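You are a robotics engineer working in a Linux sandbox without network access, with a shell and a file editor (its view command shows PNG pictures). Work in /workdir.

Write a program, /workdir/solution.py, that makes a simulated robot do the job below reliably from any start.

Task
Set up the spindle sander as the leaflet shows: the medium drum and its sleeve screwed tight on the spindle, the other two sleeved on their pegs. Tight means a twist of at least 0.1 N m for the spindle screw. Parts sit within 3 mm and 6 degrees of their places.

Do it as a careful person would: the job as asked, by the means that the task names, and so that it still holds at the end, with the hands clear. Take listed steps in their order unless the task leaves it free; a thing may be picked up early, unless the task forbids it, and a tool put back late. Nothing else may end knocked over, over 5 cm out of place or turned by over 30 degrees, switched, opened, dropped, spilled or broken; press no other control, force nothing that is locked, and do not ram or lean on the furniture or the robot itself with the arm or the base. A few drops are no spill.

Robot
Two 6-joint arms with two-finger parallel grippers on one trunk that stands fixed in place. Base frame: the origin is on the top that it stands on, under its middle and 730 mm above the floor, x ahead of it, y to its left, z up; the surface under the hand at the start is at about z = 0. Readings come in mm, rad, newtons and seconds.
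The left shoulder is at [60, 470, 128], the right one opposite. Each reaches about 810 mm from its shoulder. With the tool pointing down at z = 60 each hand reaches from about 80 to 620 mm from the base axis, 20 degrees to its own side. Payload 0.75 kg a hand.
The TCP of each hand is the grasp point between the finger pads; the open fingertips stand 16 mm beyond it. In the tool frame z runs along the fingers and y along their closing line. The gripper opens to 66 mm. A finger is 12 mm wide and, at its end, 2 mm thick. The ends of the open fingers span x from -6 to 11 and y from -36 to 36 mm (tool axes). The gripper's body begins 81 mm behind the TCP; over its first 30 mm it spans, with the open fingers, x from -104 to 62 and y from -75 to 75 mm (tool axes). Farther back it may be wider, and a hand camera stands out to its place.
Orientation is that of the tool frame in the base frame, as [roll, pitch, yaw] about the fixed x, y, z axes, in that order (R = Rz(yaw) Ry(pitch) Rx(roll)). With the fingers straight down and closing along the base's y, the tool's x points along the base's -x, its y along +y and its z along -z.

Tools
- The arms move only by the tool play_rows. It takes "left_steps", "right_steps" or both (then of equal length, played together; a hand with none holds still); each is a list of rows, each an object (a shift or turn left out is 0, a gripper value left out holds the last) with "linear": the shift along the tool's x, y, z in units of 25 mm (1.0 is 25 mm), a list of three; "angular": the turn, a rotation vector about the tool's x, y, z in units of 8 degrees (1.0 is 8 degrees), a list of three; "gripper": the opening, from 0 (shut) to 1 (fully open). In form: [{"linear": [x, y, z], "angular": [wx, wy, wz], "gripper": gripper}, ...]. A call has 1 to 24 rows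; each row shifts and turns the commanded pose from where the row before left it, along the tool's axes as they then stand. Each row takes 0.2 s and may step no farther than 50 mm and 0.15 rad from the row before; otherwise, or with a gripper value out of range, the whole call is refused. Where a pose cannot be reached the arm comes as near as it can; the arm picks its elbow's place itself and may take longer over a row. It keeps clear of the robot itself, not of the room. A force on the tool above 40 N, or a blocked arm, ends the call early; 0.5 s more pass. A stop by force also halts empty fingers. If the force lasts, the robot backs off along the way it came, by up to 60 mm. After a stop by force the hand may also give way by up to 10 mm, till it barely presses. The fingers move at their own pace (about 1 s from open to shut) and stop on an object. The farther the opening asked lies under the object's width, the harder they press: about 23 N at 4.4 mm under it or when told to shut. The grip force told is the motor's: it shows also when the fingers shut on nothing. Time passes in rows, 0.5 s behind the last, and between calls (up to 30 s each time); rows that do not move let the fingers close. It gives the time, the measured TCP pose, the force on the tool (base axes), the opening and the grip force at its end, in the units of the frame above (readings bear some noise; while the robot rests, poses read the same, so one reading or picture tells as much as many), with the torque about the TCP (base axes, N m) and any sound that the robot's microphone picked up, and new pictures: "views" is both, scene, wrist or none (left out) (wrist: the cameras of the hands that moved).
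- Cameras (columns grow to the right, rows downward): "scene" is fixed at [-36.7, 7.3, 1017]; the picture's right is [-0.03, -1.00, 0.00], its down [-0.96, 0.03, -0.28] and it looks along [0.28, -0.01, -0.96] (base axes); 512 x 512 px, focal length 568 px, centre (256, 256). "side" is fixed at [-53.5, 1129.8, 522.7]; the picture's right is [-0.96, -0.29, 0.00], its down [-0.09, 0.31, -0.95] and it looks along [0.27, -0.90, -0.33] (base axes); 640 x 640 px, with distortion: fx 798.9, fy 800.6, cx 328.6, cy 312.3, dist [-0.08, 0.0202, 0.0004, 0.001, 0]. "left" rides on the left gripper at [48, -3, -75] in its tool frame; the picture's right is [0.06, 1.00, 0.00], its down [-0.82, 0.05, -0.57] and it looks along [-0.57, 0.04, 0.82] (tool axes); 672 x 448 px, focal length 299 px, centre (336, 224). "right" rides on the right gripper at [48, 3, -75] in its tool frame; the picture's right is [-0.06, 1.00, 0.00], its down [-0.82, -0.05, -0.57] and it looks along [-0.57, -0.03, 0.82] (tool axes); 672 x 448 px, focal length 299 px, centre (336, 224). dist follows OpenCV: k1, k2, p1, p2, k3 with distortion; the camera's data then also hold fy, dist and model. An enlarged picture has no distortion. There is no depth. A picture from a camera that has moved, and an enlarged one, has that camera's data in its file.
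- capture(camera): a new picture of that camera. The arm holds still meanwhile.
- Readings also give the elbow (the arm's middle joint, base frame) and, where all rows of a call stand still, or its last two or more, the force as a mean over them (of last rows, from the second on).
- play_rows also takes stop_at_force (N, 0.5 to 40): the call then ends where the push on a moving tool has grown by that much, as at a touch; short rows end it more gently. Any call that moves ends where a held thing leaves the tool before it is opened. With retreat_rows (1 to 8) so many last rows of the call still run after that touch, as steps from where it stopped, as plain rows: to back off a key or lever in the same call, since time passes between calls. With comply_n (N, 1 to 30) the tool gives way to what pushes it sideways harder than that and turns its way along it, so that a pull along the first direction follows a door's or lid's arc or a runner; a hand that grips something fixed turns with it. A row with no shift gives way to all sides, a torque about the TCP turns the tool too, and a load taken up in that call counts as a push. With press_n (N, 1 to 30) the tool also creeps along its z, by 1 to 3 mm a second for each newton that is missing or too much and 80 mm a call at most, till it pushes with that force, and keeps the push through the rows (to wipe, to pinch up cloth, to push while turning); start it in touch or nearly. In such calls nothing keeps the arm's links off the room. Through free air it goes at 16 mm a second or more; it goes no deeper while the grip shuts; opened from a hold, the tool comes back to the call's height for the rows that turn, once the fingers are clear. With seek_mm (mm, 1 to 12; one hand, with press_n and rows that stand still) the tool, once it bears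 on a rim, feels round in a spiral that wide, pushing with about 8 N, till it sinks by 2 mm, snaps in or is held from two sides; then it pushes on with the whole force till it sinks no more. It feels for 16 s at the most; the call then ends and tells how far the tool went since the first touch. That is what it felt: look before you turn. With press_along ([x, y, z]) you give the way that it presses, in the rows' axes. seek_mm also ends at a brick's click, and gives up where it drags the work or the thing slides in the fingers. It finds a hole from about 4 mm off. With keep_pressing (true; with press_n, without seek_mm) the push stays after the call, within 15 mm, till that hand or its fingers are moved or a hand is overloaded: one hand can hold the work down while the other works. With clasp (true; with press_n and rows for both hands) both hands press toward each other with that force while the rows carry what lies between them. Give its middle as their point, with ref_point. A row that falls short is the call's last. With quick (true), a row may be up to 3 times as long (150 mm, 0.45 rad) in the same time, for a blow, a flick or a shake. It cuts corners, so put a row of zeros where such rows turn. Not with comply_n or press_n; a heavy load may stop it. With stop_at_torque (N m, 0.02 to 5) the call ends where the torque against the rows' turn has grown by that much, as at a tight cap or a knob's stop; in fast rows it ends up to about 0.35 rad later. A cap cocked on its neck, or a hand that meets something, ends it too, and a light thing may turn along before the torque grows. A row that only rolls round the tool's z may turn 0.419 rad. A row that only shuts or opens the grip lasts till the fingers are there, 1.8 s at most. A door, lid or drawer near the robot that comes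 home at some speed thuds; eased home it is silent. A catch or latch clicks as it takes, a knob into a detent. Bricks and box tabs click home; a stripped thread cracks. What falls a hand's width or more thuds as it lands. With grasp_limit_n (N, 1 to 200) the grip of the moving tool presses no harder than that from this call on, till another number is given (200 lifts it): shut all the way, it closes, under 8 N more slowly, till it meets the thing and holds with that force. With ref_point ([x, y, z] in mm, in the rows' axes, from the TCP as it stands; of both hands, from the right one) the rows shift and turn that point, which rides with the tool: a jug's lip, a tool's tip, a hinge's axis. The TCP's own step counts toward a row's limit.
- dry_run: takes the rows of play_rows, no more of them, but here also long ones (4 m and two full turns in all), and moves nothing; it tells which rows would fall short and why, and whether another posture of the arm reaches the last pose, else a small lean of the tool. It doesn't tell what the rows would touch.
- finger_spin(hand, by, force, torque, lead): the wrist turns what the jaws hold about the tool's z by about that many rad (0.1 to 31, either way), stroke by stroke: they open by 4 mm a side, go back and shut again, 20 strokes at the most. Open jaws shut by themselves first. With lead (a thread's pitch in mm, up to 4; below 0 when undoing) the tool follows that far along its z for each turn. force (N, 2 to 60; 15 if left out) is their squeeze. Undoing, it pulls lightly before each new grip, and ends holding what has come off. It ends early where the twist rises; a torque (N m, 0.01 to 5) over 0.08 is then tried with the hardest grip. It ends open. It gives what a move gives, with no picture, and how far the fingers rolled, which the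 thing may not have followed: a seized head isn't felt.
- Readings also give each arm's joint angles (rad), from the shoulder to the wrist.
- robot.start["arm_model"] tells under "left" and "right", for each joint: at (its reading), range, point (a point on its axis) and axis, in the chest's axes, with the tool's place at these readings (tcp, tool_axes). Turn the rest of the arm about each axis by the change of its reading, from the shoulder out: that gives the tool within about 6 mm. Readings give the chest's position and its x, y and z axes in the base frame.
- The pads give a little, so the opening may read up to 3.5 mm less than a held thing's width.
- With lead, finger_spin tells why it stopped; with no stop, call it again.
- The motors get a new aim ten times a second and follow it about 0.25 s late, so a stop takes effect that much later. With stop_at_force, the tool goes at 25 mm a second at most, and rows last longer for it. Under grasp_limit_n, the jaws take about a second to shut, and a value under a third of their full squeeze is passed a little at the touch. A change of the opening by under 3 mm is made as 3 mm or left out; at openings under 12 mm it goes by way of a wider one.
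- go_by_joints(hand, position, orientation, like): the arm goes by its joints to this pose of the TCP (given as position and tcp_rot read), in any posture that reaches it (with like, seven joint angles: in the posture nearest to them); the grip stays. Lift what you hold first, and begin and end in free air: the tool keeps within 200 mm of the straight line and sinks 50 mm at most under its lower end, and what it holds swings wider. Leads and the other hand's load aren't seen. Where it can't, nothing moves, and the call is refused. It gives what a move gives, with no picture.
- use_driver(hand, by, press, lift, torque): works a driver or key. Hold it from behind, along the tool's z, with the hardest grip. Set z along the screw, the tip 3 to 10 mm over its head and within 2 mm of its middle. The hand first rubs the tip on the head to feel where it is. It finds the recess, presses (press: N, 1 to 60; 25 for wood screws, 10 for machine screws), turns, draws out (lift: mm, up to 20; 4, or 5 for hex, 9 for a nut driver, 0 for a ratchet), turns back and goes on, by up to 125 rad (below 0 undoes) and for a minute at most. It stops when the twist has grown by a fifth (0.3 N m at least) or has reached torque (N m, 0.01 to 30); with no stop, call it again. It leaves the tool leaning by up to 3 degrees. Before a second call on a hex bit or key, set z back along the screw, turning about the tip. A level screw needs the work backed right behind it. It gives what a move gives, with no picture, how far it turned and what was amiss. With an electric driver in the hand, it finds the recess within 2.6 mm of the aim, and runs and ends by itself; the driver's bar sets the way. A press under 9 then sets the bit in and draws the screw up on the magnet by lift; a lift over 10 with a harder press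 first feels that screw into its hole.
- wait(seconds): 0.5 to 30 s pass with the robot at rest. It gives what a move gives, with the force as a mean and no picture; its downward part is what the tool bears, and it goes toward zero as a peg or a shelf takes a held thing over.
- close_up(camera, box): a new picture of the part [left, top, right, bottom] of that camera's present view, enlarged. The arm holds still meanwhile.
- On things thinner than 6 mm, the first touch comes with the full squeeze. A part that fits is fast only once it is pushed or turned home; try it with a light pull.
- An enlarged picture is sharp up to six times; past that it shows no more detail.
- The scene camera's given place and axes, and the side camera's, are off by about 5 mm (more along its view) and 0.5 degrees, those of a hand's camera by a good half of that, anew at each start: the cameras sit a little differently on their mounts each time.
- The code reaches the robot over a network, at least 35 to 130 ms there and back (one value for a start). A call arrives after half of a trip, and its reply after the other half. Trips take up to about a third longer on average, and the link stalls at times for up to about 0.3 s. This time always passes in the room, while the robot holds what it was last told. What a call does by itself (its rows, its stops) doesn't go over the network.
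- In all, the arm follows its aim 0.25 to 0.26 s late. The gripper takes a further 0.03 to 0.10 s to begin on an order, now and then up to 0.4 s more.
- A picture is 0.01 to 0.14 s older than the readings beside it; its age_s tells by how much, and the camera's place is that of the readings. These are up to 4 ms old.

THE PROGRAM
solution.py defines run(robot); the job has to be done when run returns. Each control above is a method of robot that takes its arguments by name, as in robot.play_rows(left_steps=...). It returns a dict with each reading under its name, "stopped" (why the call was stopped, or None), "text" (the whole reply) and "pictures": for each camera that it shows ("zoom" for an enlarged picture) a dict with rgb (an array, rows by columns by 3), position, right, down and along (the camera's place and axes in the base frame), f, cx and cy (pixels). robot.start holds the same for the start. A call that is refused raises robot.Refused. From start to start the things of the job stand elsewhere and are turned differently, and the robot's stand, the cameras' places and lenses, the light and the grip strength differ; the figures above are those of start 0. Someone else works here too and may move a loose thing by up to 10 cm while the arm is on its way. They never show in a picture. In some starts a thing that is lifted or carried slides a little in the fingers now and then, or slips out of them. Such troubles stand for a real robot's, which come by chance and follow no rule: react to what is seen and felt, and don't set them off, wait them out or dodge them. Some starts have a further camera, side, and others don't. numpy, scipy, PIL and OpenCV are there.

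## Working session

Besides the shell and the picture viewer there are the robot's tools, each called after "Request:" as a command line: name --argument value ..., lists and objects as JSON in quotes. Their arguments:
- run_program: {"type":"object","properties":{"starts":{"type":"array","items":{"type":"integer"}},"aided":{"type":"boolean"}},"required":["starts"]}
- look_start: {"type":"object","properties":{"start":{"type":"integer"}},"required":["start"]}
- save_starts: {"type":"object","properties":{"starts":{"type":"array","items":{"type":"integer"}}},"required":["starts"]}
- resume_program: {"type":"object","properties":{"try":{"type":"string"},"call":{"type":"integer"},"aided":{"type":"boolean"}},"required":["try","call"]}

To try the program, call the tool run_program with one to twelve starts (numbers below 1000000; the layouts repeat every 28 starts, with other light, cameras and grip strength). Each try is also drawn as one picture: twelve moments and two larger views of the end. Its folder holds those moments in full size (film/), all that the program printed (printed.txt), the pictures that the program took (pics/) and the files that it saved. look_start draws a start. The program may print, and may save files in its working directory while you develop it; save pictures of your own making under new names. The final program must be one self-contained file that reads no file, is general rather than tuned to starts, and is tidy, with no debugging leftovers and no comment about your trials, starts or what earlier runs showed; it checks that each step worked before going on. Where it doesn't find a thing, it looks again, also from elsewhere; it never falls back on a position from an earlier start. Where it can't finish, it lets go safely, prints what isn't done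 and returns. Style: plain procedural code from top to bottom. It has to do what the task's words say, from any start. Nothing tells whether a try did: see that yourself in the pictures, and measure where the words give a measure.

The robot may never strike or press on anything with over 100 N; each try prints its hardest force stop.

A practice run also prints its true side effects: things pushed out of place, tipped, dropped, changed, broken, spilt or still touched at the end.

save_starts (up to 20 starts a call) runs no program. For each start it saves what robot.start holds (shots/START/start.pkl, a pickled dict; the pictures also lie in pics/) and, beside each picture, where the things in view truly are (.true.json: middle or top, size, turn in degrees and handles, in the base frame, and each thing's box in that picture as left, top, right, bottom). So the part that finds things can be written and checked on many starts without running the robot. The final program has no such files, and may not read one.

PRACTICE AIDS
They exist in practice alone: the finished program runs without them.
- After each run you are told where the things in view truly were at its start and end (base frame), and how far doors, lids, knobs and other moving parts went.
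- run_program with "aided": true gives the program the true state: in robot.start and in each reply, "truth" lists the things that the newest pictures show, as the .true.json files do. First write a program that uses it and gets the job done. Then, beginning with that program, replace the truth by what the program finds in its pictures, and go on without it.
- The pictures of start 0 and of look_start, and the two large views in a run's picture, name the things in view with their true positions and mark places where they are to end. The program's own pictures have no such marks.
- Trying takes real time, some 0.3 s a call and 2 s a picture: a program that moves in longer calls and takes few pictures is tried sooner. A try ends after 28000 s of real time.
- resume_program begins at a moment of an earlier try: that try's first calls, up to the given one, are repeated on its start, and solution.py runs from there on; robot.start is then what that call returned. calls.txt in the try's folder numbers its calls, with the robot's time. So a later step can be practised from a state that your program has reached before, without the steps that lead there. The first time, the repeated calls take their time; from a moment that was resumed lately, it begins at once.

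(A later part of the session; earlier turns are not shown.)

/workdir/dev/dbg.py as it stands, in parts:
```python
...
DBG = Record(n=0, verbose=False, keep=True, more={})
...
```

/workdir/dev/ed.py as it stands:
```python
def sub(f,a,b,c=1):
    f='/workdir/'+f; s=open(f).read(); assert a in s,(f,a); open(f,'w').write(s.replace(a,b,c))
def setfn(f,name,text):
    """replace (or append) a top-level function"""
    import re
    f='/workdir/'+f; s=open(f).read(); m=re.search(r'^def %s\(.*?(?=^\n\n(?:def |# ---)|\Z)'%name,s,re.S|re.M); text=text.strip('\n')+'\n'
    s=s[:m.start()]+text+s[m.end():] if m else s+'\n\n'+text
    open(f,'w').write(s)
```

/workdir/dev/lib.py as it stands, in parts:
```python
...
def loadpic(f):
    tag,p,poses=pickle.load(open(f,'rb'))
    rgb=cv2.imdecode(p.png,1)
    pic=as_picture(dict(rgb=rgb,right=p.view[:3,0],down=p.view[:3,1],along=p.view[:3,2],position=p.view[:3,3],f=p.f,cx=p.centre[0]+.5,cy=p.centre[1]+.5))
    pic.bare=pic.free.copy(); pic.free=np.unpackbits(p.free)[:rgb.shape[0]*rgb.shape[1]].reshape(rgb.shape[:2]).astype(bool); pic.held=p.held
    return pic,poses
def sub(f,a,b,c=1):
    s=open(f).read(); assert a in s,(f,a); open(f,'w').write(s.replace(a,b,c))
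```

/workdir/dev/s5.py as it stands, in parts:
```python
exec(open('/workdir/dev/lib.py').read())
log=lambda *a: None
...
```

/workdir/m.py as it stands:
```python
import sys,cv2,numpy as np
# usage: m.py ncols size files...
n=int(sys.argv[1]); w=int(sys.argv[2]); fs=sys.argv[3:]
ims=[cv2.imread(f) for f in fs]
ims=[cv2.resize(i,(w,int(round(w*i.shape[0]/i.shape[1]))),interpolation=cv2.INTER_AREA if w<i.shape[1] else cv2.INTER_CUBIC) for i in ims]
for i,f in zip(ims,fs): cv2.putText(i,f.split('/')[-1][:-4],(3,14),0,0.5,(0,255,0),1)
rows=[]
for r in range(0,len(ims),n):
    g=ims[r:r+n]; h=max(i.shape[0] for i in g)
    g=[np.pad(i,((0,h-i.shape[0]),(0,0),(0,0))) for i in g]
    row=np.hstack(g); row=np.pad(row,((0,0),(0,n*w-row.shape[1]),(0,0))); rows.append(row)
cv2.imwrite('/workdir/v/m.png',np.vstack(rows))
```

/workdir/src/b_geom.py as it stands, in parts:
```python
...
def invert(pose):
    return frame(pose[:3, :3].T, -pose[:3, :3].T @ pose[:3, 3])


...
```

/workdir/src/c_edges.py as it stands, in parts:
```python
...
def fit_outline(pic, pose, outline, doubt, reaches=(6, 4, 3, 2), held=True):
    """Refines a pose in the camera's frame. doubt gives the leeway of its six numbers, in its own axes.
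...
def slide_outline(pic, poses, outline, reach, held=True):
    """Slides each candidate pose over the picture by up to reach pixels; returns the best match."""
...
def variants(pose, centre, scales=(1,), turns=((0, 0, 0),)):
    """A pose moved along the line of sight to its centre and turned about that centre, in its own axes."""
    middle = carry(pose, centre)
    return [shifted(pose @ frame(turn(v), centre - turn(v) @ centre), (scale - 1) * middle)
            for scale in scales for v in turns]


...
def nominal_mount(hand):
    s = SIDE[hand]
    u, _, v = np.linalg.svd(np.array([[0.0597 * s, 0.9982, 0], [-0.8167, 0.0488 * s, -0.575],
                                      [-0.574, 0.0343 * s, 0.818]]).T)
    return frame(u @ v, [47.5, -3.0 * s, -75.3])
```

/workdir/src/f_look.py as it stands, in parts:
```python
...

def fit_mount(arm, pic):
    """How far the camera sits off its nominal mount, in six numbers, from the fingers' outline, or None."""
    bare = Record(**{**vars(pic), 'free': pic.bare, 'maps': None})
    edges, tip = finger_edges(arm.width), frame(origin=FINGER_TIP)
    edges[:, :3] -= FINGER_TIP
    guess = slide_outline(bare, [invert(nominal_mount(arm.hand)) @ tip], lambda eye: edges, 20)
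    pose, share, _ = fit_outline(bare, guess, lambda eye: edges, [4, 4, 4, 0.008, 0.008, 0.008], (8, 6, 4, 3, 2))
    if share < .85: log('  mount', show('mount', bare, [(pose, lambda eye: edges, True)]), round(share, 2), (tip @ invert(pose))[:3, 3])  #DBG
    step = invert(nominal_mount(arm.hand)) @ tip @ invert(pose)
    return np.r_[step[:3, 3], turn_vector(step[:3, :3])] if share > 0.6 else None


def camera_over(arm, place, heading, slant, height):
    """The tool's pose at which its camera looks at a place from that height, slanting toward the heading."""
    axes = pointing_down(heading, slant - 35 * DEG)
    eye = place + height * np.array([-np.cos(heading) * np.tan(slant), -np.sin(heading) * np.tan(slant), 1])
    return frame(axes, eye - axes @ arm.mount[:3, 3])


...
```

Request:
run_program --starts '[86,87,89,90,91,92,93,94]'

```text
start 86: the program ran to its end; ended at 866 s after 533 calls; force stops 0; side effects: none; picture: runs/036_start86/film.png
truly, at the start (base frame, mm): spindle sander middle [208.0, 17.0, 80.0], turned 96.0 degrees; bottom washer middle [368.0, 205.0, 23.0], turned -85.0 degrees; medium rubber drum middle [288.0, 362.0, 47.0], turned 85.0 degrees; medium sanding sleeve middle [533.0, 383.0, 21.0], turned -87.0 degrees; small rubber drum middle [478.0, 116.0, 47.0], turned -100.0 degrees; small sanding sleeve middle [274.0, -272.0, 47.0], turned -48.0 degrees; large rubber drum middle [466.0, -74.0, 47.0], turned 118.0 degrees; large sanding sleeve middle [451.0, 13.0, 47.0], turned -38.0 degrees; throat ring middle [356.0, 289.0, 26.0], turned -85.0 degrees; clamp disc middle [369.0, -177.0, 17.0], turned 121.0 degrees; spindle screw middle [212.0, 220.0, 16.0], turned 129.0 degrees; electric cross screwdriver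 middle [474.0, -318.0, 171.0], turned -85.0 degrees; way bar (green end pushed in: it drives in; red: o middle [469.0, -318.0, 120.0], slid to 5.0 (shut -5.0, open 5.0); electric cross screwdriver shaft middle [475.0, -318.0, 67.0], turned to -0.0 degrees (shut 0.0, open 360.0); tool block middle [475.0, -318.0, 47.0], turned -85.0 degrees; spindle sander board middle [348.0, 13.0, 12.0], turned -85.0 degrees
truly, at the end (base frame, mm): spindle sander middle [208.0, 17.0, 80.0], turned 95.0 degrees; bottom washer middle [213.0, -30.0, 74.0], turned 10.0 degrees; medium rubber drum middle [210.0, -31.0, 112.0], turned 179.0 degrees; medium sanding sleeve middle [211.0, -31.0, 111.0], turned 52.0 degrees; small rubber drum middle [244.0, 110.0, 63.0], turned -128.0 degrees; small sanding sleeve middle [244.0, 109.0, 63.0], turned -62.0 degrees; large rubber drum middle [168.0, 104.0, 60.0], turned 133.0 degrees; large sanding sleeve middle [168.0, 104.0, 59.0], turned -63.0 degrees; throat ring middle [212.0, -30.0, 76.0], turned 141.0 degrees; clamp disc middle [209.0, -30.0, 151.0], turned 162.0 degrees; spindle screw middle [209.0, -30.0, 147.0], turned -142.0 degrees; electric cross screwdriver middle [474.0, -321.0, 171.0], turned -87.0 degrees; way bar (green end pushed in: it drives in; red: o middle [468.0, -321.0, 121.0], slid to 5.0 (shut -5.0, open 5.0); electric cross screwdriver shaft middle [472.0, -319.0, 67.0], turned to -2355.1 degrees (shut 0.0, open 360.0); tool block middle [471.0, -319.0, 47.0], turned -85.0 degrees
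truly, parts that move: way bar (green end pushed in: it drives in; red: o slides from -5 (shut) to 5 (open) mm: 5 at the start, 5 to 5 on the way, 5 at the end; electric cross screwdriver shaft turns from 0 (shut) to 360 (open) degrees: -0 at the start, -2355.1 to 1 on the way, -2355.1 at the end
The sander is set up.

start 87: the program ran to its end; ended at 1175 s after 759 calls; force stops 1, the hardest at 42 N; side effects: none; picture: runs/036_start87/film.png
truly, at the start (base frame, mm): spindle sander middle [227.0, 38.0, 82.0], turned -105.0 degrees; bottom washer middle [393.0, 162.0, 23.0], turned -92.0 degrees; medium rubber drum middle [484.0, 331.0, 47.0], turned -163.0 degrees; medium sanding sleeve middle [463.0, -9.0, 47.0], turned -157.0 degrees; small rubber drum middle [370.0, -353.0, 47.0], turned -63.0 degrees; small sanding sleeve middle [337.0, -158.0, 47.0], turned 133.0 degrees; large rubber drum middle [442.0, -134.0, 47.0], turned 59.0 degrees; large sanding sleeve middle [470.0, -237.0, 47.0], turned -157.0 degrees; throat ring middle [391.0, 247.0, 26.0], turned -92.0 degrees; clamp disc middle [231.0, -207.0, 17.0], turned -158.0 degrees; spindle screw middle [472.0, -77.0, 16.0], turned 20.0 degrees; spindle sander board middle [351.0, -26.0, 12.0], turned -92.0 degrees; electric cross screwdriver middle [436.0, -370.0, 171.0], turned -92.0 degrees; way bar (green end pushed in: it drives in; red: o middle [431.0, -370.0, 120.0], slid to 5.0 (shut -5.0, open 5.0); electric cross screwdriver shaft middle [437.0, -370.0, 67.0], turned to -0.0 degrees (shut 0.0, open 360.0); tool block middle [437.0, -370.0, 47.0], turned -92.0 degrees
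truly, at the end (base frame, mm): spindle sander middle [228.0, 38.0, 82.0], turned -105.0 degrees; bottom washer middle [240.0, 84.0, 76.0], turned -20.0 degrees; medium rubber drum middle [240.0, 84.0, 114.0], turned 175.0 degrees; medium sanding sleeve middle [240.0, 84.0, 113.0], turned -165.0 degrees; small rubber drum middle [161.0, -38.0, 63.0], turned 91.0 degrees; small sanding sleeve middle [160.0, -38.0, 63.0], turned -111.0 degrees; large rubber drum middle [236.0, -56.0, 63.0], turned 80.0 degrees; large sanding sleeve middle [236.0, -57.0, 63.0], turned -174.0 degrees; throat ring middle [240.0, 84.0, 78.0], turned -105.0 degrees; clamp disc middle [240.0, 84.0, 153.0], turned -6.0 degrees; spindle screw middle [240.0, 84.0, 149.0], turned 100.0 degrees; electric cross screwdriver middle [436.0, -367.0, 171.0], turned -92.0 degrees; way bar (green end pushed in: it drives in; red: o middle [430.0, -368.0, 121.0], slid to 5.0 (shut -5.0, open 5.0); electric cross screwdriver shaft middle [434.0, -370.0, 67.0], turned to -2548.9 degrees (shut 0.0, open 360.0); tool block middle [434.0, -370.0, 47.0], turned -92.0 degrees
truly, parts that move: way bar (green end pushed in: it drives in; red: o slides from -5 (shut) to 5 (open) mm: 5 at the start, 5 to 5 on the way, 5 at the end; electric cross screwdriver shaft turns from 0 (shut) to 360 (open) degrees: -0 at the start, -2548.9 to -0 on the way, -2548.9 at the end
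The sander is set up.

start 89: the program ran to its end; ended at 838 s after 535 calls; force stops 0; side effects: none; picture: runs/036_start89/film.png
truly, at the start (base frame, mm): spindle sander middle [296.0, -50.0, 82.0], turned -90.0 degrees; bottom washer middle [370.0, 143.0, 23.0], turned -90.0 degrees; medium rubber drum middle [448.0, 207.0, 47.0], turned 113.0 degrees; medium sanding sleeve middle [433.0, 43.0, 47.0], turned 38.0 degrees; small rubber drum middle [131.0, -75.0, 13.0], turned -89.0 degrees; small sanding sleeve middle [206.0, -228.0, 47.0], turned -10.0 degrees; large rubber drum middle [470.0, -140.0, 47.0], turned -156.0 degrees; large sanding sleeve middle [331.0, -300.0, 47.0], turned 9.0 degrees; throat ring middle [364.0, 228.0, 26.0], turned -90.0 degrees; clamp disc middle [469.0, -257.0, 17.0], turned 78.0 degrees; spindle screw middle [234.0, 138.0, 16.0], turned -113.0 degrees; spindle sander board middle [336.0, -47.0, 12.0], turned -90.0 degrees; electric cross screwdriver middle [437.0, -386.0, 171.0], turned -90.0 degrees; way bar (green end pushed in: it drives in; red: o middle [433.0, -386.0, 120.0], slid to 5.0 (shut -5.0, open 5.0); spindle sander leaflet middle [625.0, -168.0, 133.0], turned -87.0 degrees; electric cross screwdriver shaft middle [438.0, -386.0, 67.0], turned to -0.0 degrees (shut 0.0, open 360.0)
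truly, at the end (base frame, mm): spindle sander middle [296.0, -50.0, 82.0], turned -90.0 degrees; bottom washer middle [296.0, -2.0, 76.0], turned 156.0 degrees; medium rubber drum middle [296.0, -2.0, 114.0], turned 94.0 degrees; medium sanding sleeve middle [297.0, -2.0, 113.0], turned -3.0 degrees; small rubber drum middle [252.0, -140.0, 63.0], turned -113.0 degrees; small sanding sleeve middle [252.0, -139.0, 63.0], turned -30.0 degrees; large rubber drum middle [329.0, -139.0, 63.0], turned -130.0 degrees; large sanding sleeve middle [329.0, -139.0, 63.0], turned 57.0 degrees; throat ring middle [296.0, -2.0, 78.0], turned 123.0 degrees; clamp disc middle [296.0, -2.0, 153.0], turned 155.0 degrees; spindle screw middle [296.0, -2.0, 149.0], turned -105.0 degrees; electric cross screwdriver middle [432.0, -385.0, 171.0], turned -90.0 degrees; way bar (green end pushed in: it drives in; red: o middle [428.0, -385.0, 120.0], slid to 5.0 (shut -5.0, open 5.0); electric cross screwdriver shaft middle [434.0, -386.0, 67.0], turned to -2397.5 degrees (shut 0.0, open 360.0); tool block middle [434.0, -386.0, 47.0], turned -90.0 degrees
truly, parts that move: way bar (green end pushed in: it drives in; red: o slides from -5 (shut) to 5 (open) mm: 5 at the start, 5 to 5 on the way, 5 at the end; electric cross screwdriver shaft turns from 0 (shut) to 360 (open) degrees: -0 at the start, -2397.5 to 0.1 on the way, -2397.5 at the end
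The sander is set up.

start 90: the program ran to its end; ended at 682 s after 410 calls; force stops 0; side effects: none; picture: runs/036_start90/film.png
truly, at the start (base frame, mm): spindle sander middle [184.0, 66.0, 82.0], turned 70.0 degrees; bottom washer middle [360.0, 187.0, 23.0], turned -90.0 degrees; medium rubber drum middle [431.0, 150.0, 47.0], turned 28.0 degrees; medium sanding sleeve middle [440.0, 45.0, 47.0], turned -3.0 degrees; small rubber drum middle [228.0, -177.0, 47.0], turned -3.0 degrees; small sanding sleeve middle [299.0, -268.0, 47.0], turned 28.0 degrees; large rubber drum middle [427.0, -87.0, 47.0], turned -121.0 degrees; large sanding sleeve middle [338.0, -339.0, 47.0], turned 167.0 degrees; throat ring middle [354.0, 272.0, 26.0], turned -90.0 degrees; clamp disc middle [179.0, -244.0, 17.0], turned -26.0 degrees; spindle screw middle [455.0, 364.0, 16.0], turned 61.0 degrees; spindle sander board middle [327.0, -3.0, 12.0], turned -90.0 degrees; electric cross screwdriver middle [430.0, -343.0, 171.0], turned -90.0 degrees; way bar (green end pushed in: it drives in; red: o middle [425.0, -343.0, 121.0], slid to 5.0 (shut -5.0, open 5.0); spindle sander leaflet middle [617.0, 47.0, 133.0], turned -92.0 degrees; electric cross screwdriver shaft middle [430.0, -342.0, 67.0], turned to -0.0 degrees (shut 0.0, open 360.0)
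truly, at the end (base frame, mm): spindle sander middle [184.0, 66.0, 82.0], turned 70.0 degrees; bottom washer middle [169.0, 22.0, 75.0], turned -80.0 degrees; medium rubber drum middle [165.0, 22.0, 112.0], turned 64.0 degrees; medium sanding sleeve middle [164.0, 22.0, 111.0], turned 42.0 degrees; small rubber drum middle [228.0, -177.0, 47.0], turned -3.0 degrees; small sanding sleeve middle [299.0, -268.0, 47.0], turned 28.0 degrees; large rubber drum middle [427.0, -87.0, 47.0], turned -121.0 degrees; large sanding sleeve middle [338.0, -339.0, 47.0], turned 167.0 degrees; throat ring middle [168.0, 22.0, 76.0], turned -109.0 degrees; clamp disc middle [161.0, 22.0, 151.0], turned -42.0 degrees; spindle screw middle [161.0, 21.0, 154.0], turned 73.0 degrees; tool block middle [425.0, -343.0, 47.0], turned -89.0 degrees; electric cross screwdriver shaft middle [390.0, -167.0, 33.0], turned to -148.9 degrees (shut 0.0, open 360.0)
truly, parts that move: way bar (green end pushed in: it drives in; red: o slides from -5 (shut) to 5 (open) mm: 5 at the start, 5 to 5 on the way, 5 at the end; electric cross screwdriver shaft turns from 0 (shut) to 360 (open) degrees: -0 at the start, -148.9 to 1.4 on the way, -148.9 at the end
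Not done: tighten, large drum, small drum, large sleeve, small sleeve

start 91: the program ran to its end; ended at 892 s after 550 calls; force stops 0; side effects: none; picture: runs/036_start91/film.png
truly, at the start (base frame, mm): spindle sander middle [291.0, 53.0, 82.0], turned -90.0 degrees; bottom washer middle [366.0, 245.0, 23.0], turned -90.0 degrees; medium rubber drum middle [479.0, 388.0, 47.0], turned -174.0 degrees; medium sanding sleeve middle [453.0, 98.0, 47.0], turned 73.0 degrees; small rubber drum middle [180.0, 86.0, 47.0], turned 88.0 degrees; small sanding sleeve middle [354.0, -286.0, 47.0], turned -91.0 degrees; large rubber drum middle [447.0, -21.0, 47.0], turned -172.0 degrees; large sanding sleeve middle [279.0, -182.0, 47.0], turned -34.0 degrees; throat ring middle [361.0, 330.0, 26.0], turned -90.0 degrees; clamp disc middle [459.0, -92.0, 17.0], turned 140.0 degrees; spindle screw middle [429.0, 150.0, 16.0], turned 49.0 degrees; electric cross screwdriver middle [430.0, -284.0, 171.0], turned -90.0 degrees; way bar (green end pushed in: it drives in; red: o middle [426.0, -284.0, 120.0], slid to 5.0 (shut -5.0, open 5.0); electric cross screwdriver shaft middle [431.0, -285.0, 67.0], turned to -0.0 degrees (shut 0.0, open 360.0); tool block middle [431.0, -285.0, 47.0], turned -90.0 degrees; spindle sander board middle [331.0, 55.0, 12.0], turned -90.0 degrees
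truly, at the end (base frame, mm): spindle sander middle [291.0, 53.0, 82.0], turned -90.0 degrees; bottom washer middle [291.0, 100.0, 76.0], turned -64.0 degrees; medium rubber drum middle [291.0, 100.0, 114.0], turned 149.0 degrees; medium sanding sleeve middle [291.0, 100.0, 113.0], turned 83.0 degrees; small rubber drum middle [247.0, -37.0, 63.0], turned -48.0 degrees; small sanding sleeve middle [246.0, -38.0, 63.0], turned -39.0 degrees; large rubber drum middle [324.0, -37.0, 63.0], turned -125.0 degrees; large sanding sleeve middle [324.0, -38.0, 63.0], turned -19.0 degrees; throat ring middle [291.0, 100.0, 78.0], turned -81.0 degrees; clamp disc middle [291.0, 101.0, 153.0], turned -111.0 degrees; spindle screw middle [291.0, 100.0, 149.0], turned -92.0 degrees; electric cross screwdriver middle [428.0, -288.0, 171.0], turned -91.0 degrees; way bar (green end pushed in: it drives in; red: o middle [423.0, -287.0, 120.0], slid to 5.0 (shut -5.0, open 5.0); electric cross screwdriver shaft middle [428.0, -286.0, 67.0], turned to -2364.4 degrees (shut 0.0, open 360.0); tool block middle [427.0, -285.0, 47.0], turned -90.0 degrees
truly, parts that move: way bar (green end pushed in: it drives in; red: o slides from -5 (shut) to 5 (open) mm: 5 at the start, 5 to 5 on the way, 5 at the end; electric cross screwdriver shaft turns from 0 (shut) to 360 (open) degrees: -0 at the start, -2364.4 to 0.3 on the way, -2364.4 at the end
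The sander is set up.

start 92: the program ran to its end; ended at 698 s after 439 calls; force stops 0; side effects: none; picture: runs/036_start92/film.png
truly, at the start (base frame, mm): spindle sander middle [343.0, -47.0, 82.0], turned -89.0 degrees; bottom washer middle [414.0, 146.0, 23.0], turned -89.0 degrees; medium rubber drum middle [315.0, 231.0, 47.0], turned 139.0 degrees; medium sanding sleeve middle [498.0, 34.0, 47.0], turned -132.0 degrees; small rubber drum middle [301.0, -339.0, 47.0], turned 46.0 degrees; small sanding sleeve middle [175.0, -201.0, 15.0], turned 91.0 degrees; large rubber drum middle [467.0, -218.0, 47.0], turned 177.0 degrees; large sanding sleeve middle [386.0, -371.0, 47.0], turned -161.0 degrees; throat ring middle [408.0, 231.0, 26.0], turned -89.0 degrees; clamp disc middle [440.0, -299.0, 17.0], turned -172.0 degrees; spindle screw middle [534.0, -38.0, 16.0], turned 4.0 degrees; spindle sander board middle [383.0, -44.0, 12.0], turned -89.0 degrees; electric cross screwdriver middle [487.0, -382.0, 171.0], turned -89.0 degrees; way bar (green end pushed in: it drives in; red: o middle [482.0, -382.0, 120.0], slid to 5.0 (shut -5.0, open 5.0); electric cross screwdriver shaft middle [488.0, -382.0, 67.0], turned to -0.0 degrees (shut 0.0, open 360.0); tool block middle [488.0, -383.0, 47.0], turned -89.0 degrees
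truly, at the end (base frame, mm): spindle sander middle [343.0, -47.0, 82.0], turned -89.0 degrees; bottom washer middle [342.0, 1.0, 77.0], turned -66.0 degrees; medium rubber drum middle [342.0, 1.0, 114.0], turned -136.0 degrees; medium sanding sleeve middle [342.0, 1.0, 114.0], turned -130.0 degrees; small rubber drum middle [301.0, -339.0, 47.0], turned 46.0 degrees; small sanding sleeve middle [175.0, -201.0, 15.0], turned 91.0 degrees; large rubber drum middle [467.0, -218.0, 47.0], turned 177.0 degrees; large sanding sleeve middle [386.0, -372.0, 47.0], turned -160.0 degrees; throat ring middle [342.0, 1.0, 78.0], turned -134.0 degrees; clamp disc middle [431.0, -302.0, 17.0], turned -174.0 degrees; spindle screw middle [534.0, -38.0, 16.0], turned 4.0 degrees; electric cross screwdriver middle [487.0, -381.0, 171.0], turned -89.0 degrees; way bar (green end pushed in: it drives in; red: o middle [482.0, -382.0, 120.0], slid to 5.0 (shut -5.0, open 5.0)
truly, parts that move: way bar (green end pushed in: it drives in; red: o slides from -5 (shut) to 5 (open) mm: 5 at the start, 5 to 5 on the way, 5 at the end; electric cross screwdriver shaft turns from 0 (shut) to 360 (open) degrees: -0 at the start, -0.4 to -0 on the way, -0.2 at the end
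Not done: clamp disc, screw, tighten, large drum, small drum, large sleeve, small sleeve

start 93: the program ran to its end; ended at 908 s after 575 calls; force stops 0; side effects: none; picture: runs/036_start93/film.png
truly, at the start (base frame, mm): spindle sander middle [298.0, 33.0, 82.0], turned -90.0 degrees; bottom washer middle [373.0, 225.0, 23.0], turned -90.0 degrees; medium rubber drum middle [320.0, 384.0, 47.0], turned -97.0 degrees; medium sanding sleeve middle [425.0, 48.0, 47.0], turned 174.0 degrees; small rubber drum middle [140.0, -46.0, 13.0], turned 90.0 degrees; small sanding sleeve middle [262.0, -213.0, 47.0], turned -69.0 degrees; large rubber drum middle [444.0, -79.0, 47.0], turned -54.0 degrees; large sanding sleeve middle [466.0, -174.0, 47.0], turned 158.0 degrees; throat ring middle [368.0, 310.0, 26.0], turned -90.0 degrees; clamp disc middle [344.0, -157.0, 17.0], turned 177.0 degrees; spindle screw middle [508.0, 350.0, 4.0], turned -69.0 degrees; electric cross screwdriver middle [437.0, -305.0, 171.0], turned -90.0 degrees; way bar (green end pushed in: it drives in; red: o middle [432.0, -305.0, 120.0], slid to 5.0 (shut -5.0, open 5.0); tool block middle [438.0, -305.0, 47.0], turned -90.0 degrees; spindle sander board middle [338.0, 35.0, 12.0], turned -90.0 degrees; spindle sander leaflet middle [626.0, 92.0, 133.0], turned -90.0 degrees
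truly, at the end (base frame, mm): spindle sander middle [298.0, 33.0, 82.0], turned -90.0 degrees; bottom washer middle [298.0, 80.0, 76.0], turned -37.0 degrees; medium rubber drum middle [298.0, 80.0, 114.0], turned -123.0 degrees; medium sanding sleeve middle [299.0, 80.0, 113.0], turned 142.0 degrees; small rubber drum middle [254.0, -57.0, 63.0], turned -22.0 degrees; small sanding sleeve middle [254.0, -56.0, 63.0], turned 80.0 degrees; large rubber drum middle [331.0, -57.0, 63.0], turned 89.0 degrees; large sanding sleeve middle [331.0, -57.0, 63.0], turned -177.0 degrees; throat ring middle [298.0, 80.0, 78.0], turned -99.0 degrees; clamp disc middle [298.0, 79.0, 153.0], turned -96.0 degrees; spindle screw middle [298.0, 80.0, 149.0], turned -89.0 degrees; electric cross screwdriver middle [435.0, -304.0, 171.0], turned -91.0 degrees; way bar (green end pushed in: it drives in; red: o middle [430.0, -305.0, 121.0], slid to 5.0 (shut -5.0, open 5.0); tool block middle [433.0, -306.0, 47.0], turned -89.0 degrees
truly, parts that move: way bar (green end pushed in: it drives in; red: o slides from -5 (shut) to 5 (open) mm: 5 at the start, 5 to 5 on the way, 5 at the end; electric cross screwdriver shaft turns from 0 (shut) to 360 (open) degrees: -0 at the start, -2362.6 to 0.1 on the way, -2362.3 at the end
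The sander is set up.

start 94: the program ran to its end; ended at 401 s after 196 calls; force stops 0; side effects: none; picture: runs/036_start94/film.png
truly, at the start (base frame, mm): spindle sander middle [229.0, 40.0, 79.0], turned -157.0 degrees; bottom washer middle [423.0, 176.0, 23.0], turned -90.0 degrees; medium rubber drum middle [466.0, -77.0, 47.0], turned -115.0 degrees; medium sanding sleeve middle [462.0, 361.0, 47.0], turned -15.0 degrees; small rubber drum middle [532.0, -68.0, 47.0], turned 43.0 degrees; small sanding sleeve middle [405.0, -309.0, 47.0], turned -170.0 degrees; large rubber drum middle [487.0, 98.0, 47.0], turned -83.0 degrees; large sanding sleeve middle [407.0, -236.0, 47.0], turned -122.0 degrees; throat ring middle [418.0, 261.0, 26.0], turned -90.0 degrees; clamp disc middle [225.0, -141.0, 15.0], turned -168.0 degrees; spindle screw middle [363.0, 305.0, 16.0], turned 156.0 degrees; spindle sander board middle [388.0, -14.0, 12.0], turned -90.0 degrees; electric cross screwdriver middle [487.0, -354.0, 171.0], turned -90.0 degrees; way bar (green end pushed in: it drives in; red: o middle [482.0, -354.0, 120.0], slid to 5.0 (shut -5.0, open 5.0); electric cross screwdriver shaft middle [488.0, -354.0, 67.0], turned to -0.0 degrees (shut 0.0, open 360.0); spindle sander leaflet middle [677.0, 9.0, 133.0], turned -88.0 degrees
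truly, at the end (base frame, mm): spindle sander middle [229.0, 40.0, 79.0], turned -157.0 degrees; bottom washer middle [419.0, 174.0, 24.0], turned -73.0 degrees; medium rubber drum middle [466.0, -77.0, 47.0], turned -115.0 degrees; medium sanding sleeve middle [462.0, 361.0, 47.0], turned -15.0 degrees; small rubber drum middle [532.0, -68.0, 47.0], turned 43.0 degrees; small sanding sleeve middle [405.0, -309.0, 47.0], turned -170.0 degrees; large rubber drum middle [487.0, 98.0, 47.0], turned -83.0 degrees; large sanding sleeve middle [407.0, -236.0, 47.0], turned -122.0 degrees; throat ring middle [418.0, 261.0, 26.0], turned -90.0 degrees; clamp disc middle [225.0, -141.0, 15.0], turned -168.0 degrees; spindle screw middle [363.0, 305.0, 16.0], turned 156.0 degrees; electric cross screwdriver middle [487.0, -353.0, 171.0], turned -90.0 degrees; way bar (green end pushed in: it drives in; red: o middle [482.0, -354.0, 120.0], slid to 5.0 (shut -5.0, open 5.0); electric cross screwdriver shaft middle [488.0, -354.0, 67.0], turned to 0.0 degrees (shut 0.0, open 360.0); tool block middle [488.0, -354.0, 47.0], turned -90.0 degrees
truly, parts that move: way bar (green end pushed in: it drives in; red: o slides from -5 (shut) to 5 (open) mm: 5 at the start, 5 to 5 on the way, 5 at the end; electric cross screwdriver shaft turns from 0 (shut) to 360 (open) degrees: -0 at the start, -0 to 0.1 on the way, 0 at the end
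Not done: washer, medium drum, medium sleeve, throat ring, clamp disc, screw, tighten, large drum, small drum, large sleeve, small sleeve
```

```bash
cd /workdir; cat lg; grep -v -E '^   sink|^  sander|^travel' runs/036_start94/log.txt | cut -c1-170 | sed -n 6,50p
```

```text
#!/bin/bash
# lg [rundir] : last run's log from the first part on
d=${1:-$(ls -d /workdir/runs/* | tail -1)}; sed -n '/=====/,$p' $d/log.txt | sed 's/  */ /g; s/\[ /[/g; s/ \]/]/g'
  calib [ 0.    0.    0.    0.    0.    0.    0.    0.    0.   -0.39 -0.33  0.62  1.03  1.94 -5.44  0.14  0.06 -0.04] [264.11  65.32  82.13] [-2.59 -0.82] worst [1.16 3.2
  mount 6 0.61 [ 46.65  -7.37 -78.19]
  mount 8 0.69 [ 44.79  -4.98 -71.85]
  mount 10 0.71 [ 44.93  -5.04 -71.93]
  mount 12 0.54 [ 47.04  -6.59 -76.75]
  mount 14 0.74 [ 44.79  -4.94 -71.65]
  calib [ 0.52 -0.27  0.77 -0.16  0.36  2.1  -0.23  0.09 -0.03 -0.75 -0.75  1.    0.82  2.43 -6.12  0.09  0.16 -0.04] [264.91  59.06  82.05] [-2.52 -0.28] worst [1.7  3.3
dump ready call 38
===== washer 0 85.4
plan washer 1.9 left 0 85.4 
  part washer 16 0.72 [413.19 175.18  24.27] [-1.29  1.52  0.92] [-0. -0.  1.]
  shifts {'large drum': 5, 'washer': 4}
  part washer 17 0.8 [413.85 173.78  25.92] [-1.12 -4.55  3.37] [ 0. -0.  1.]
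  part washer 18 0.82 [414.47 173.75  26.87] [ 0.62 -0.04  0.95] [-0. -0.  1.]
  pick miss [-0.4   0.04  3.23]
  at grasp [ 0.42 -0.8   0.45] [ 0.4 -0.4  1.1] 108.4
  width -43.0 21.4
shun left
===== washer 1 115.3
plan washer 2.0 left 0 115.3 
  part washer 19 0.72 [414.41 173.72  24.06] [-1.39  0.88  0.37] [-0. -0.  1.]
  shifts {'throat ring': 5, 'washer': 2}
  part washer 20 0.79 [414.83 173.47  26.07] [ 1.64 -1.71  1.8 ] [ 0. -0.  1.]
  part washer 21 0.79 [414.55 173.15  26.11] [-0.28 -0.31  0.04] [ 0. -0.  1.]
  pick miss [ 0.37 -0.25  1.58]
  at grasp [ 0.49 -0.3  -0.7 ] [0.1 0.4 1.3] 130.5
  width -43.0 19.7
shun left
===== washer 2 136.6
plan washer 2.0 left 0 136.6 
  part washer 22 0.71 [413.74 177.07  23.  ] [-0.78  0.95 -1.08] [0. 0. 1.]
  shifts {'washer': 4}
  part washer 23 0.77 [413.92 176.18  25.73] [-0.49  2.46  1.67] [-0.   -0.01  1.  ]
  part washer 24 0.75 [414.43 176.56  26.74] [0.51 0.39 1.02] [-0.   -0.01  1.  ]
  pick miss [-0.16  0.41  3.2 ]
  at grasp [ 0.55 -0.68 -0.57] [ 0.2 -0.1  2. ] 152.4
  width -43.0 21.0
shun left
===== washer 3 158.5
plan washer 2.1 left 0 158.5 
  part washer 25 0.72 [414.42 176.94  22.98] [-1.04  1.1  -1.11] [0. 0. 1.]
  shifts {'washer': 1}
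  part washer 26 0.78 [415.55 176.96  25.82] [ 1.81 -0.11  2.82] [ 0. -0.  1.]
  part washer 27 0.76 [415.48 176.93  25.96] [-0.07 -0.04  0.14] [ 0. -0.  1.]
  pick miss [ 0.76 -0.28  1.19]
```

```bash
cd /workdir && grep -E 'calib|sander [0-9]' runs/036_start94/log.txt | head -12| cut -c1-260; grep -c mount runs/036*/log.txt | tr '\n' ' '; python3 m.py 3 560 runs/036_start94/d00{6,8}_mount.jpg runs/036_start94/d012_mount.jpg runs/036_start94/d009_sander.jpg runs/036_start94/d01{7,8}_part.jpg
```

```text
  sander 1 0.99 179 [12.71  3.1   7.11] [ 1.96 -1.6  -5.67]
  sander 2 0.8 127 [-2.57  4.13 -3.61] [-1.25 -0.37 -0.23]
  sander 3 0.99 159 [ 1.74 -2.5   1.87] [ 0.92 -0.24 -0.37]
  sander 4 0.92 151 [-0.14 -0.64  1.11] [ 0.48 -0.16 -0.17]
  sander 5 0.97 189 [0.42 0.82 0.49] [0.04 0.18 0.25]
  calib [ 0.    0.    0.    0.    0.    0.    0.    0.    0.   -0.39 -0.33  0.62  1.03  1.94 -5.44  0.14  0.06 -0.04] [264.11  65.32  82.13] [-2.59 -0.82] worst [1.16 3.27 2.26 0.94 0.63]
  sander 7 0.97 149 [  3.47 -12.03   6.38] [-1.75  0.31 -1.54]
  sander 9 0.88 140 [ 4.3   7.48 -0.12] [ 1.19 -0.17  0.01]
  sander 11 0.97 188 [0.38 1.63 1.83] [-0.44 -0.05 -0.15]
  sander 13 0.98 184 [-0.1  -0.34  0.35] [-0.04 -0.04 -0.09]
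  sander 15 0.88 173 [ 2.94 -1.1  -0.32] [-0.12  0.46  0.11]
  calib [ 0.52 -0.27  0.77 -0.16  0.36  2.1  -0.23  0.09 -0.03 -0.75 -0.75  1.    0.82  2.43 -6.12  0.09  0.16 -0.04] [264.91  59.06  82.05] [-2.52 -0.28] worst [1.7  3.37 2.49 1.01 1.21 0.6  1.3  1.2  0.5  1.91]
runs/036_start86/log.txt:0 runs/036_start87/log.txt:0 runs/036_start89/log.txt:0 runs/036_start90/log.txt:5 runs/036_start91/log.txt:5 runs/036_start92/log.txt:0 runs/036_start93/log.txt:0 runs/036_start94/log.txt:5 
```

View /workdir/v/m.png

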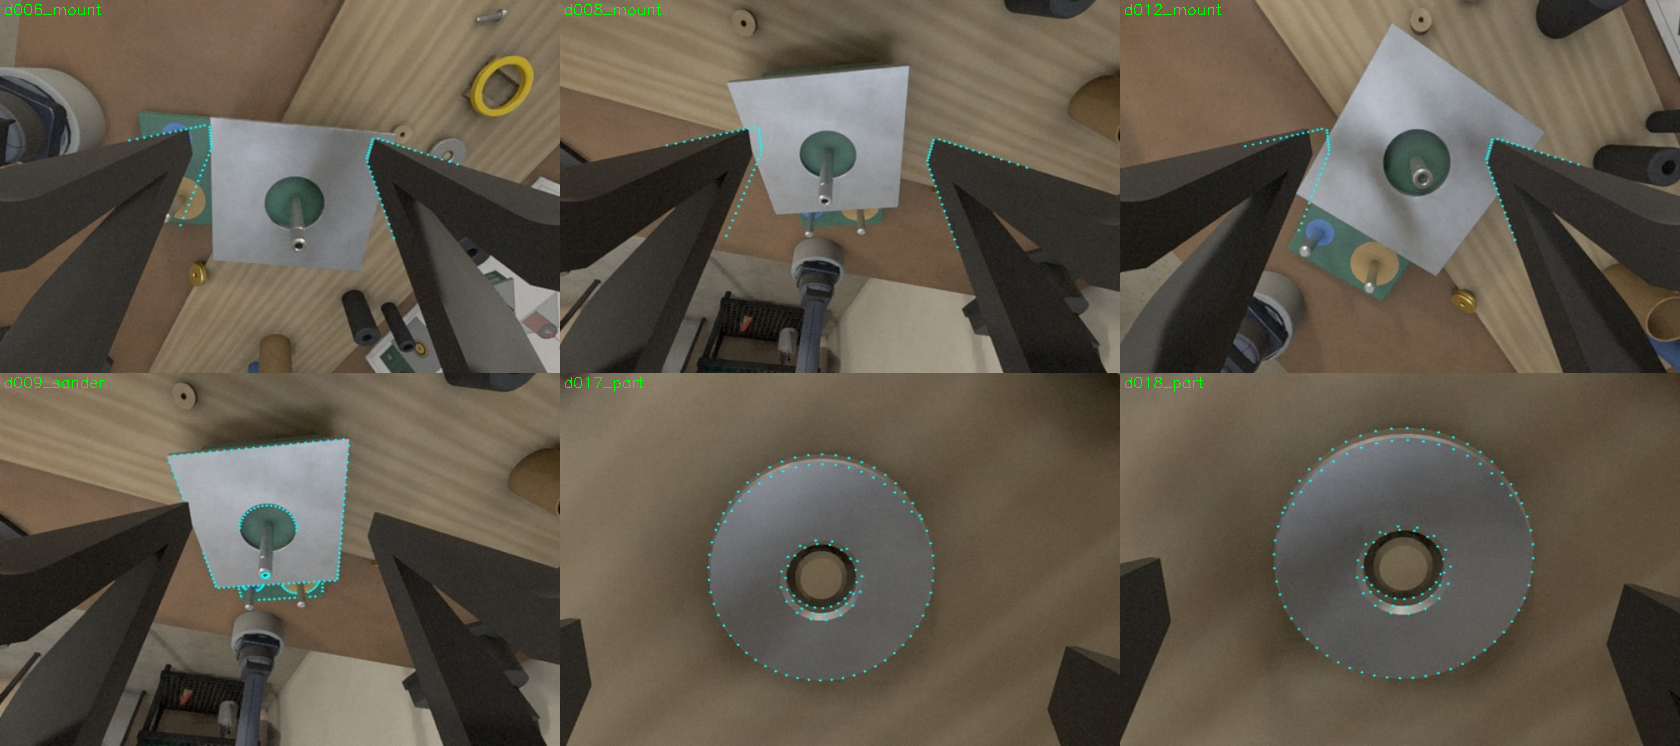

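```bash
cd /workdir && python3 - <<'E'
exec(open('/workdir/dev/ed.py').read())
sub('src/f_look.py','''    guess = slide_outline(bare, [invert(nominal_mount(arm.hand)) @ tip], lambda eye: edges, 20)
    pose, share, _ = fit_outline(bare, guess, lambda eye: edges, [4, 4, 4, 0.008, 0.008, 0.008], (8, 6, 4, 3, 2))
''','''    guesses = variants(invert(nominal_mount(arm.hand)) @ tip, np.zeros(3), np.linspace(0.91, 1.09, 7))
    pose, share, _ = max((fit_outline(bare, slide_outline(bare, [guess], lambda eye: edges, 30), lambda eye: edges,
                                      [4, 4, 4, 0.008, 0.008, 0.008]) for guess in guesses), key=lambda found: found[1])
''')
sub('src/f_look.py',"if share > 0.6 else None\n\n\ndef camera_over","if share > 0.75 else None\n\n\ndef camera_over")
E
cat > dev/m1.py <<'E'
exec(open('/workdir/dev/lib.py').read())
out=[]
def show(*a): return 0
def log(*a): pass
import re
src=open('/workdir/src/f_look.py').read(); src=src[src.index('def fit_mount'):src.index('def camera_over')].replace("    step = invert","    DBG.share=share\n    step = invert"); exec(src)
for d in sorted(glob.glob('/workdir/runs/036*')+glob.glob('/workdir/runs/035*')):
    fs=sorted(glob.glob(d+'/d*_sander.jpg'))[:10]
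    for hand,ff in (('right',fs[:5]),('left',fs[5:])):
        S=[];sh=[]
        for f in ff:
            pic,_=loadpic(f.replace('_sander.jpg','.pkl')); s=fit_mount(Record(hand=hand,width=65.9),pic); sh.append(DBG.share)
            if s is not None: S.append(s)
        S=np.array(S)
        print(d[-2:],hand[0],np.round(sh,2),np.median(S,0)*[1,1,1,57,57,57] if len(S) else '',np.ptp(S,axis=0)*[1,1,1,57,57,57] if len(S) else '')
E
python3 dev/m1.py
```

```text
56 r [1. 1. 1. 1. 1.] [ 2.5  -0.21 -1.4  -0.02 -0.08 -0.09] [0.14 0.05 0.12 0.02 0.05 0.05]
56 l [1.   0.99 0.99 1.   0.99] [-2.28  3.69  1.42 -0.01  0.03 -0.24] [0.11 0.05 0.16 0.05 0.06 0.02]
58 r [1. 1. 1. 1. 1.] [-3.49  2.17 -5.03 -0.21 -0.18  0.17] [0.06 0.19 0.06 0.14 0.03 0.04]
58 l [0.99 1.   0.97 0.99 1.  ] [-1.43  1.23  1.    0.06  0.18 -0.06] [0.32 0.11 0.11 0.09 0.14 0.08]
62 r [1.   0.97 0.97 1.   1.  ] [-2.64  0.14 -1.36  0.02 -0.09  0.01] [0.14 0.1  0.1  0.07 0.07 0.02]
62 l [0.99 0.99 1.   0.99 1.  ] [ 0.4   0.9   0.71 -0.11  0.09  0.08] [0.16 0.1  0.19 0.06 0.09 0.06]
66 r [0.99 0.99 0.99 0.96 1.  ] [-1.81 -3.46 -0.03 -0.17 -0.12  0.06] [0.11 0.07 0.04 0.06 0.07 0.03]
66 l [1.   1.   0.99 0.97 1.  ] [ 1.9  -2.42  3.82 -0.32  0.04 -0.36] [0.11 0.14 0.14 0.07 0.06 0.03]
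86 r [0.94 1.   1.   0.99 0.99] [ 1.04  3.05 -1.2   0.13 -0.   -0.02] [0.17 0.1  0.09 0.08 0.08 0.03]
86 l [0.99 1.   0.99 1.   0.99] [3.36 2.72 3.05 0.06 0.13 0.14] [0.11 0.03 0.15 0.06 0.04 0.05]
87 r [1.   0.99 0.99 1.   1.  ] [-0.21 -3.19 -0.93 -0.14 -0.12 -0.25] [0.06 0.08 0.13 0.06 0.04 0.04]
87 l [0.99 0.99 1.   1.   0.99] [ 0.1   1.52  1.75 -0.13  0.11 -0.32] [0.18 0.08 0.12 0.07 0.1  0.04]
89 r [1.   1.   1.   1.   0.99] [ 2.39 -2.68  1.63 -0.05 -0.15  0.17] [0.14 0.06 0.15 0.07 0.08 0.05]
89 l [0.96 1.   0.97 1.   0.99] [ 1.98 -2.36 -1.88  0.09  0.16 -0.02] [0.15 0.22 0.11 0.16 0.09 0.14]
90 r [0.99 0.97 0.99 1.   1.  ] [ 1.53  2.65  1.08 -0.   -0.1   0.2 ] [0.18 0.15 0.11 0.05 0.08 0.02]
90 l [0.99 0.99 1.   1.   0.94] [-0.72  1.28 -6.7   0.    0.16  0.12] [0.24 0.07 0.18 0.06 0.13 0.07]
91 r [0.99 1.   0.99 0.96 1.  ] [-1.31  0.54  6.03 -0.11 -0.09  0.13] [0.14 0.06 0.06 0.05 0.07 0.03]
91 l [0.99 1.   1.   0.99 1.  ] [-0.95 -0.02  1.18 -0.16  0.06 -0.14] [0.21 0.12 0.31 0.18 0.1  0.07]
92 r [1. 1. 1. 1. 1.] [ 1.36 -2.04 -3.24 -0.2  -0.11  0.04] [0.16 0.09 0.12 0.05 0.06 0.03]
92 l [1.   1.   1.   0.99 0.99] [ 0.02 -2.96 -3.57 -0.04  0.02  0.06] [0.13 0.07 0.05 0.06 0.07 0.03]
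93 r [0.99 0.99 0.99 0.99 1.  ] [-1.13 -0.06 -1.66 -0.03 -0.13 -0.08] [0.28 0.1  0.22 0.06 0.16 0.07]
93 l [1.   0.99 0.99 1.   0.97] [-0.73  0.74 -0.62 -0.06  0.12 -0.05] [0.07 0.09 0.17 0.04 0.09 0.11]
94 r [0.99 1.   1.   1.   1.  ] [ 1.4   3.66  3.7  -0.06 -0.1   0.1 ] [0.09 0.11 0.07 0.09 0.04 0.04]
94 l [0.96 1.   1.   0.96 0.99] [-0.55 -1.71  9.45 -0.03  0.09  0.09] [0.11 0.12 0.05 0.07 0.07 0.05]
```

```bash
cd /workdir && sed -i 's/np.linspace(0.91, 1.09, 7)/np.linspace(0.88, 1.12, 9)/' src/f_look.py; ./lg runs/036_start92 | sed -n '/===== clamp disc/,$p' | grep -v -E '^ sink|^ sander|^travel' | cut -c1-140 | head -48; echo; ./lg runs/036_start90 | sed -n '/dump screw/,$p' | cut -c1-140 | head -30
```

```text
===== clamp disc 0 328.0
plan clamp disc 8.0 right -8 328.0 
 part clamp disc 59 0.9 [441.38 -307.53 16.09] [-4.1 -9.42 -0.32] [0. 0. 1.]
 shifts {'large drum': 8, 'clamp disc': 10}
plan clamp disc 9.0 right -8 341.6 
 part clamp disc 60 0.95 [442.02 -306.12 16.35] [0.64 1.41 0.26] [0. 0.01 1.]
 shifts {'large drum': 1, 'clamp disc': 2}
 part clamp disc 61 0.95 [441.79 -306.64 16.69] [0.41 0.89 0.6] [0. 0.01 1.]
 part clamp disc 62 0.94 [441.56 -306.42 16.6] [-0.22 0.22 -0.09] [0.01 0.02 1.]
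 pick miss [-0.73 0.51 0.]
 at grasp [-0.1 0.52 -0.18] [1. 0.4 1.6] 357.2
 width -1.0 27.5
STOP 361.7 right stopped in row 12 (right hand): the held thing left the tool; the commanded pose is now the measured one
shun right
===== clamp disc 1 365.7
sander [1. 1. 0.55]
survey 370.6 small drum [309. -337. 47. 100.] screw [538. -42. 17. 15.] clamp disc [437. -301. 16. 100.] large drum [472. -218. 47. 100.] sm
plan clamp disc 9.6 right -15 370.6 
 part clamp disc 63 0.53 [444.31 -301.28 -1.4] [7.34 0.02 -17.82] [0. 0. 1.]
 over 64 [0.07 0.05 0.04]
 shifts {'large sleeve': 12}
===== clamp disc 2 384.6
sander [1. 1. 0.55]
survey 393.4 small drum [309. -337. 47. 100.] screw [538. -42. 17. 15.] large drum [472. -218. 47. 100.] large sleeve [392. -369. 46. 100.] 
plan clamp disc 8.6 right -8 393.4 
 part clamp disc 65 0.92 [433.96 -309.74 18.21] [-3.07 -8.42 1.78] [0. 0. 1.]
 shifts {'large drum': 6, 'small drum': 10, 'clamp disc': 9}
plan clamp disc 10.6 right -8 406.7 
 part clamp disc 66 0.94 [433.95 -309.47 17.18] [-0.01 0.26 -1.03] [0.01 0.01 1.]
 shifts {'large drum': 1, 'small drum': 0, 'clamp disc': 1}
 part clamp disc 67 0.9 [433.16 -309.75 16.43] [-0.8 -0.01 -1.78] [0.01 0.01 1.]
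 part clamp disc 68 0.79 [433.27 -309.35 16.52] [0.11 0.4 0.09] [0.01 0.01 1.]
 pick miss [-36.87 -21.55 -87.1]
 pick miss [-30.05 -29.87 -86.46]
 pick miss [-28.11 -28.92 -87.1]
 pick miss [-29.68 -29.56 -87.04]
 pick miss [-31.07 -29.12 -85.67]
 pick miss [-30.07 -29.47 -86.8]
 at grasp [25.77 27.71 -65.5] [0.4 0. 1.3] 443.3
shun right
===== clamp disc 3 445.7
plan clamp disc 12.3 right -8 445.7 
 part clamp disc 69 0.91 [434.05 -309.55 17.51] [0.1 -0.08 0.33] [0.01 0.01 1.]
 shifts {'large drum': 1, 'small drum': 0, 'clamp disc': 0}
 part clamp disc 70 0.87 [432.98 -309.12 16.57] [-0.97 0.35 -0.61] [0.01 0.01 1.]
 part clamp disc 71 0.83 [432.73 -309.79 17.1] [-0.25 -0.68 0.53] [0.01 0.01 1.]
 pick miss [-21.08 -38.14 -83.27]
 pick miss [-20.37 -36.24 -85.76]

dump screw call 394
travel left 0 0 8.6 [32. 68.]
travel right 0 0 2.0 [62. 10.]
 driver 116 0.97 [-1.36 3.31 -3.88] [0.21 0.06 -0.05]
 driver 117 0.98 [0.7 -0.97 0.67] [0.17 0.08 0.12]
 at driver [-1.35 0.3 -0.86] [0.9 -0.5 1.2]
 driver 118 0.97 [-0.4 0.1 0.7] [-0.1 0.28 0.22]
 driver 119 0.99 [0.02 0.03 0.01] [-0.06 -0.08 -0.]
travel right 0 0 10.8 [28. 51.]
STOP 674.6 right stopped in row 16 (right hand): the held thing left the tool; the commanded pose is now the measured one
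travel right 0 0 18.3 [71. 43.]
```

```bash
cd /workdir && ls runs/036_start92 | grep -v '^d[0-9]' | tr '\n' ' '; awk '$0 ~ / 41[0-9]\.| 42[0-9]\./' runs/036_start92/calls.txt | cut -c1-260 | head -14; python3 m.py 3 560 runs/036_start92/d06{2,3,4,5,7,8}_*.jpg
```

```text
bench11.pkl bench370.pkl bench393.pkl calls.txt film film.png log.txt medium_drum.pkl medium_sleeve.pkl pics printed.txt ready.pkl solution.py throat_ring.pkl washer.pkl 270 414.8 s play_rows
271 414.9 s close_up
272 417.2 s close_up
273 419.9 s play_rows
274 420.0 s close_up
275 422.4 s play_rows
276 422.5 s close_up
277 423.8 s play_rows
278 426.0 s play_rows
279 428.2 s play_rows
```

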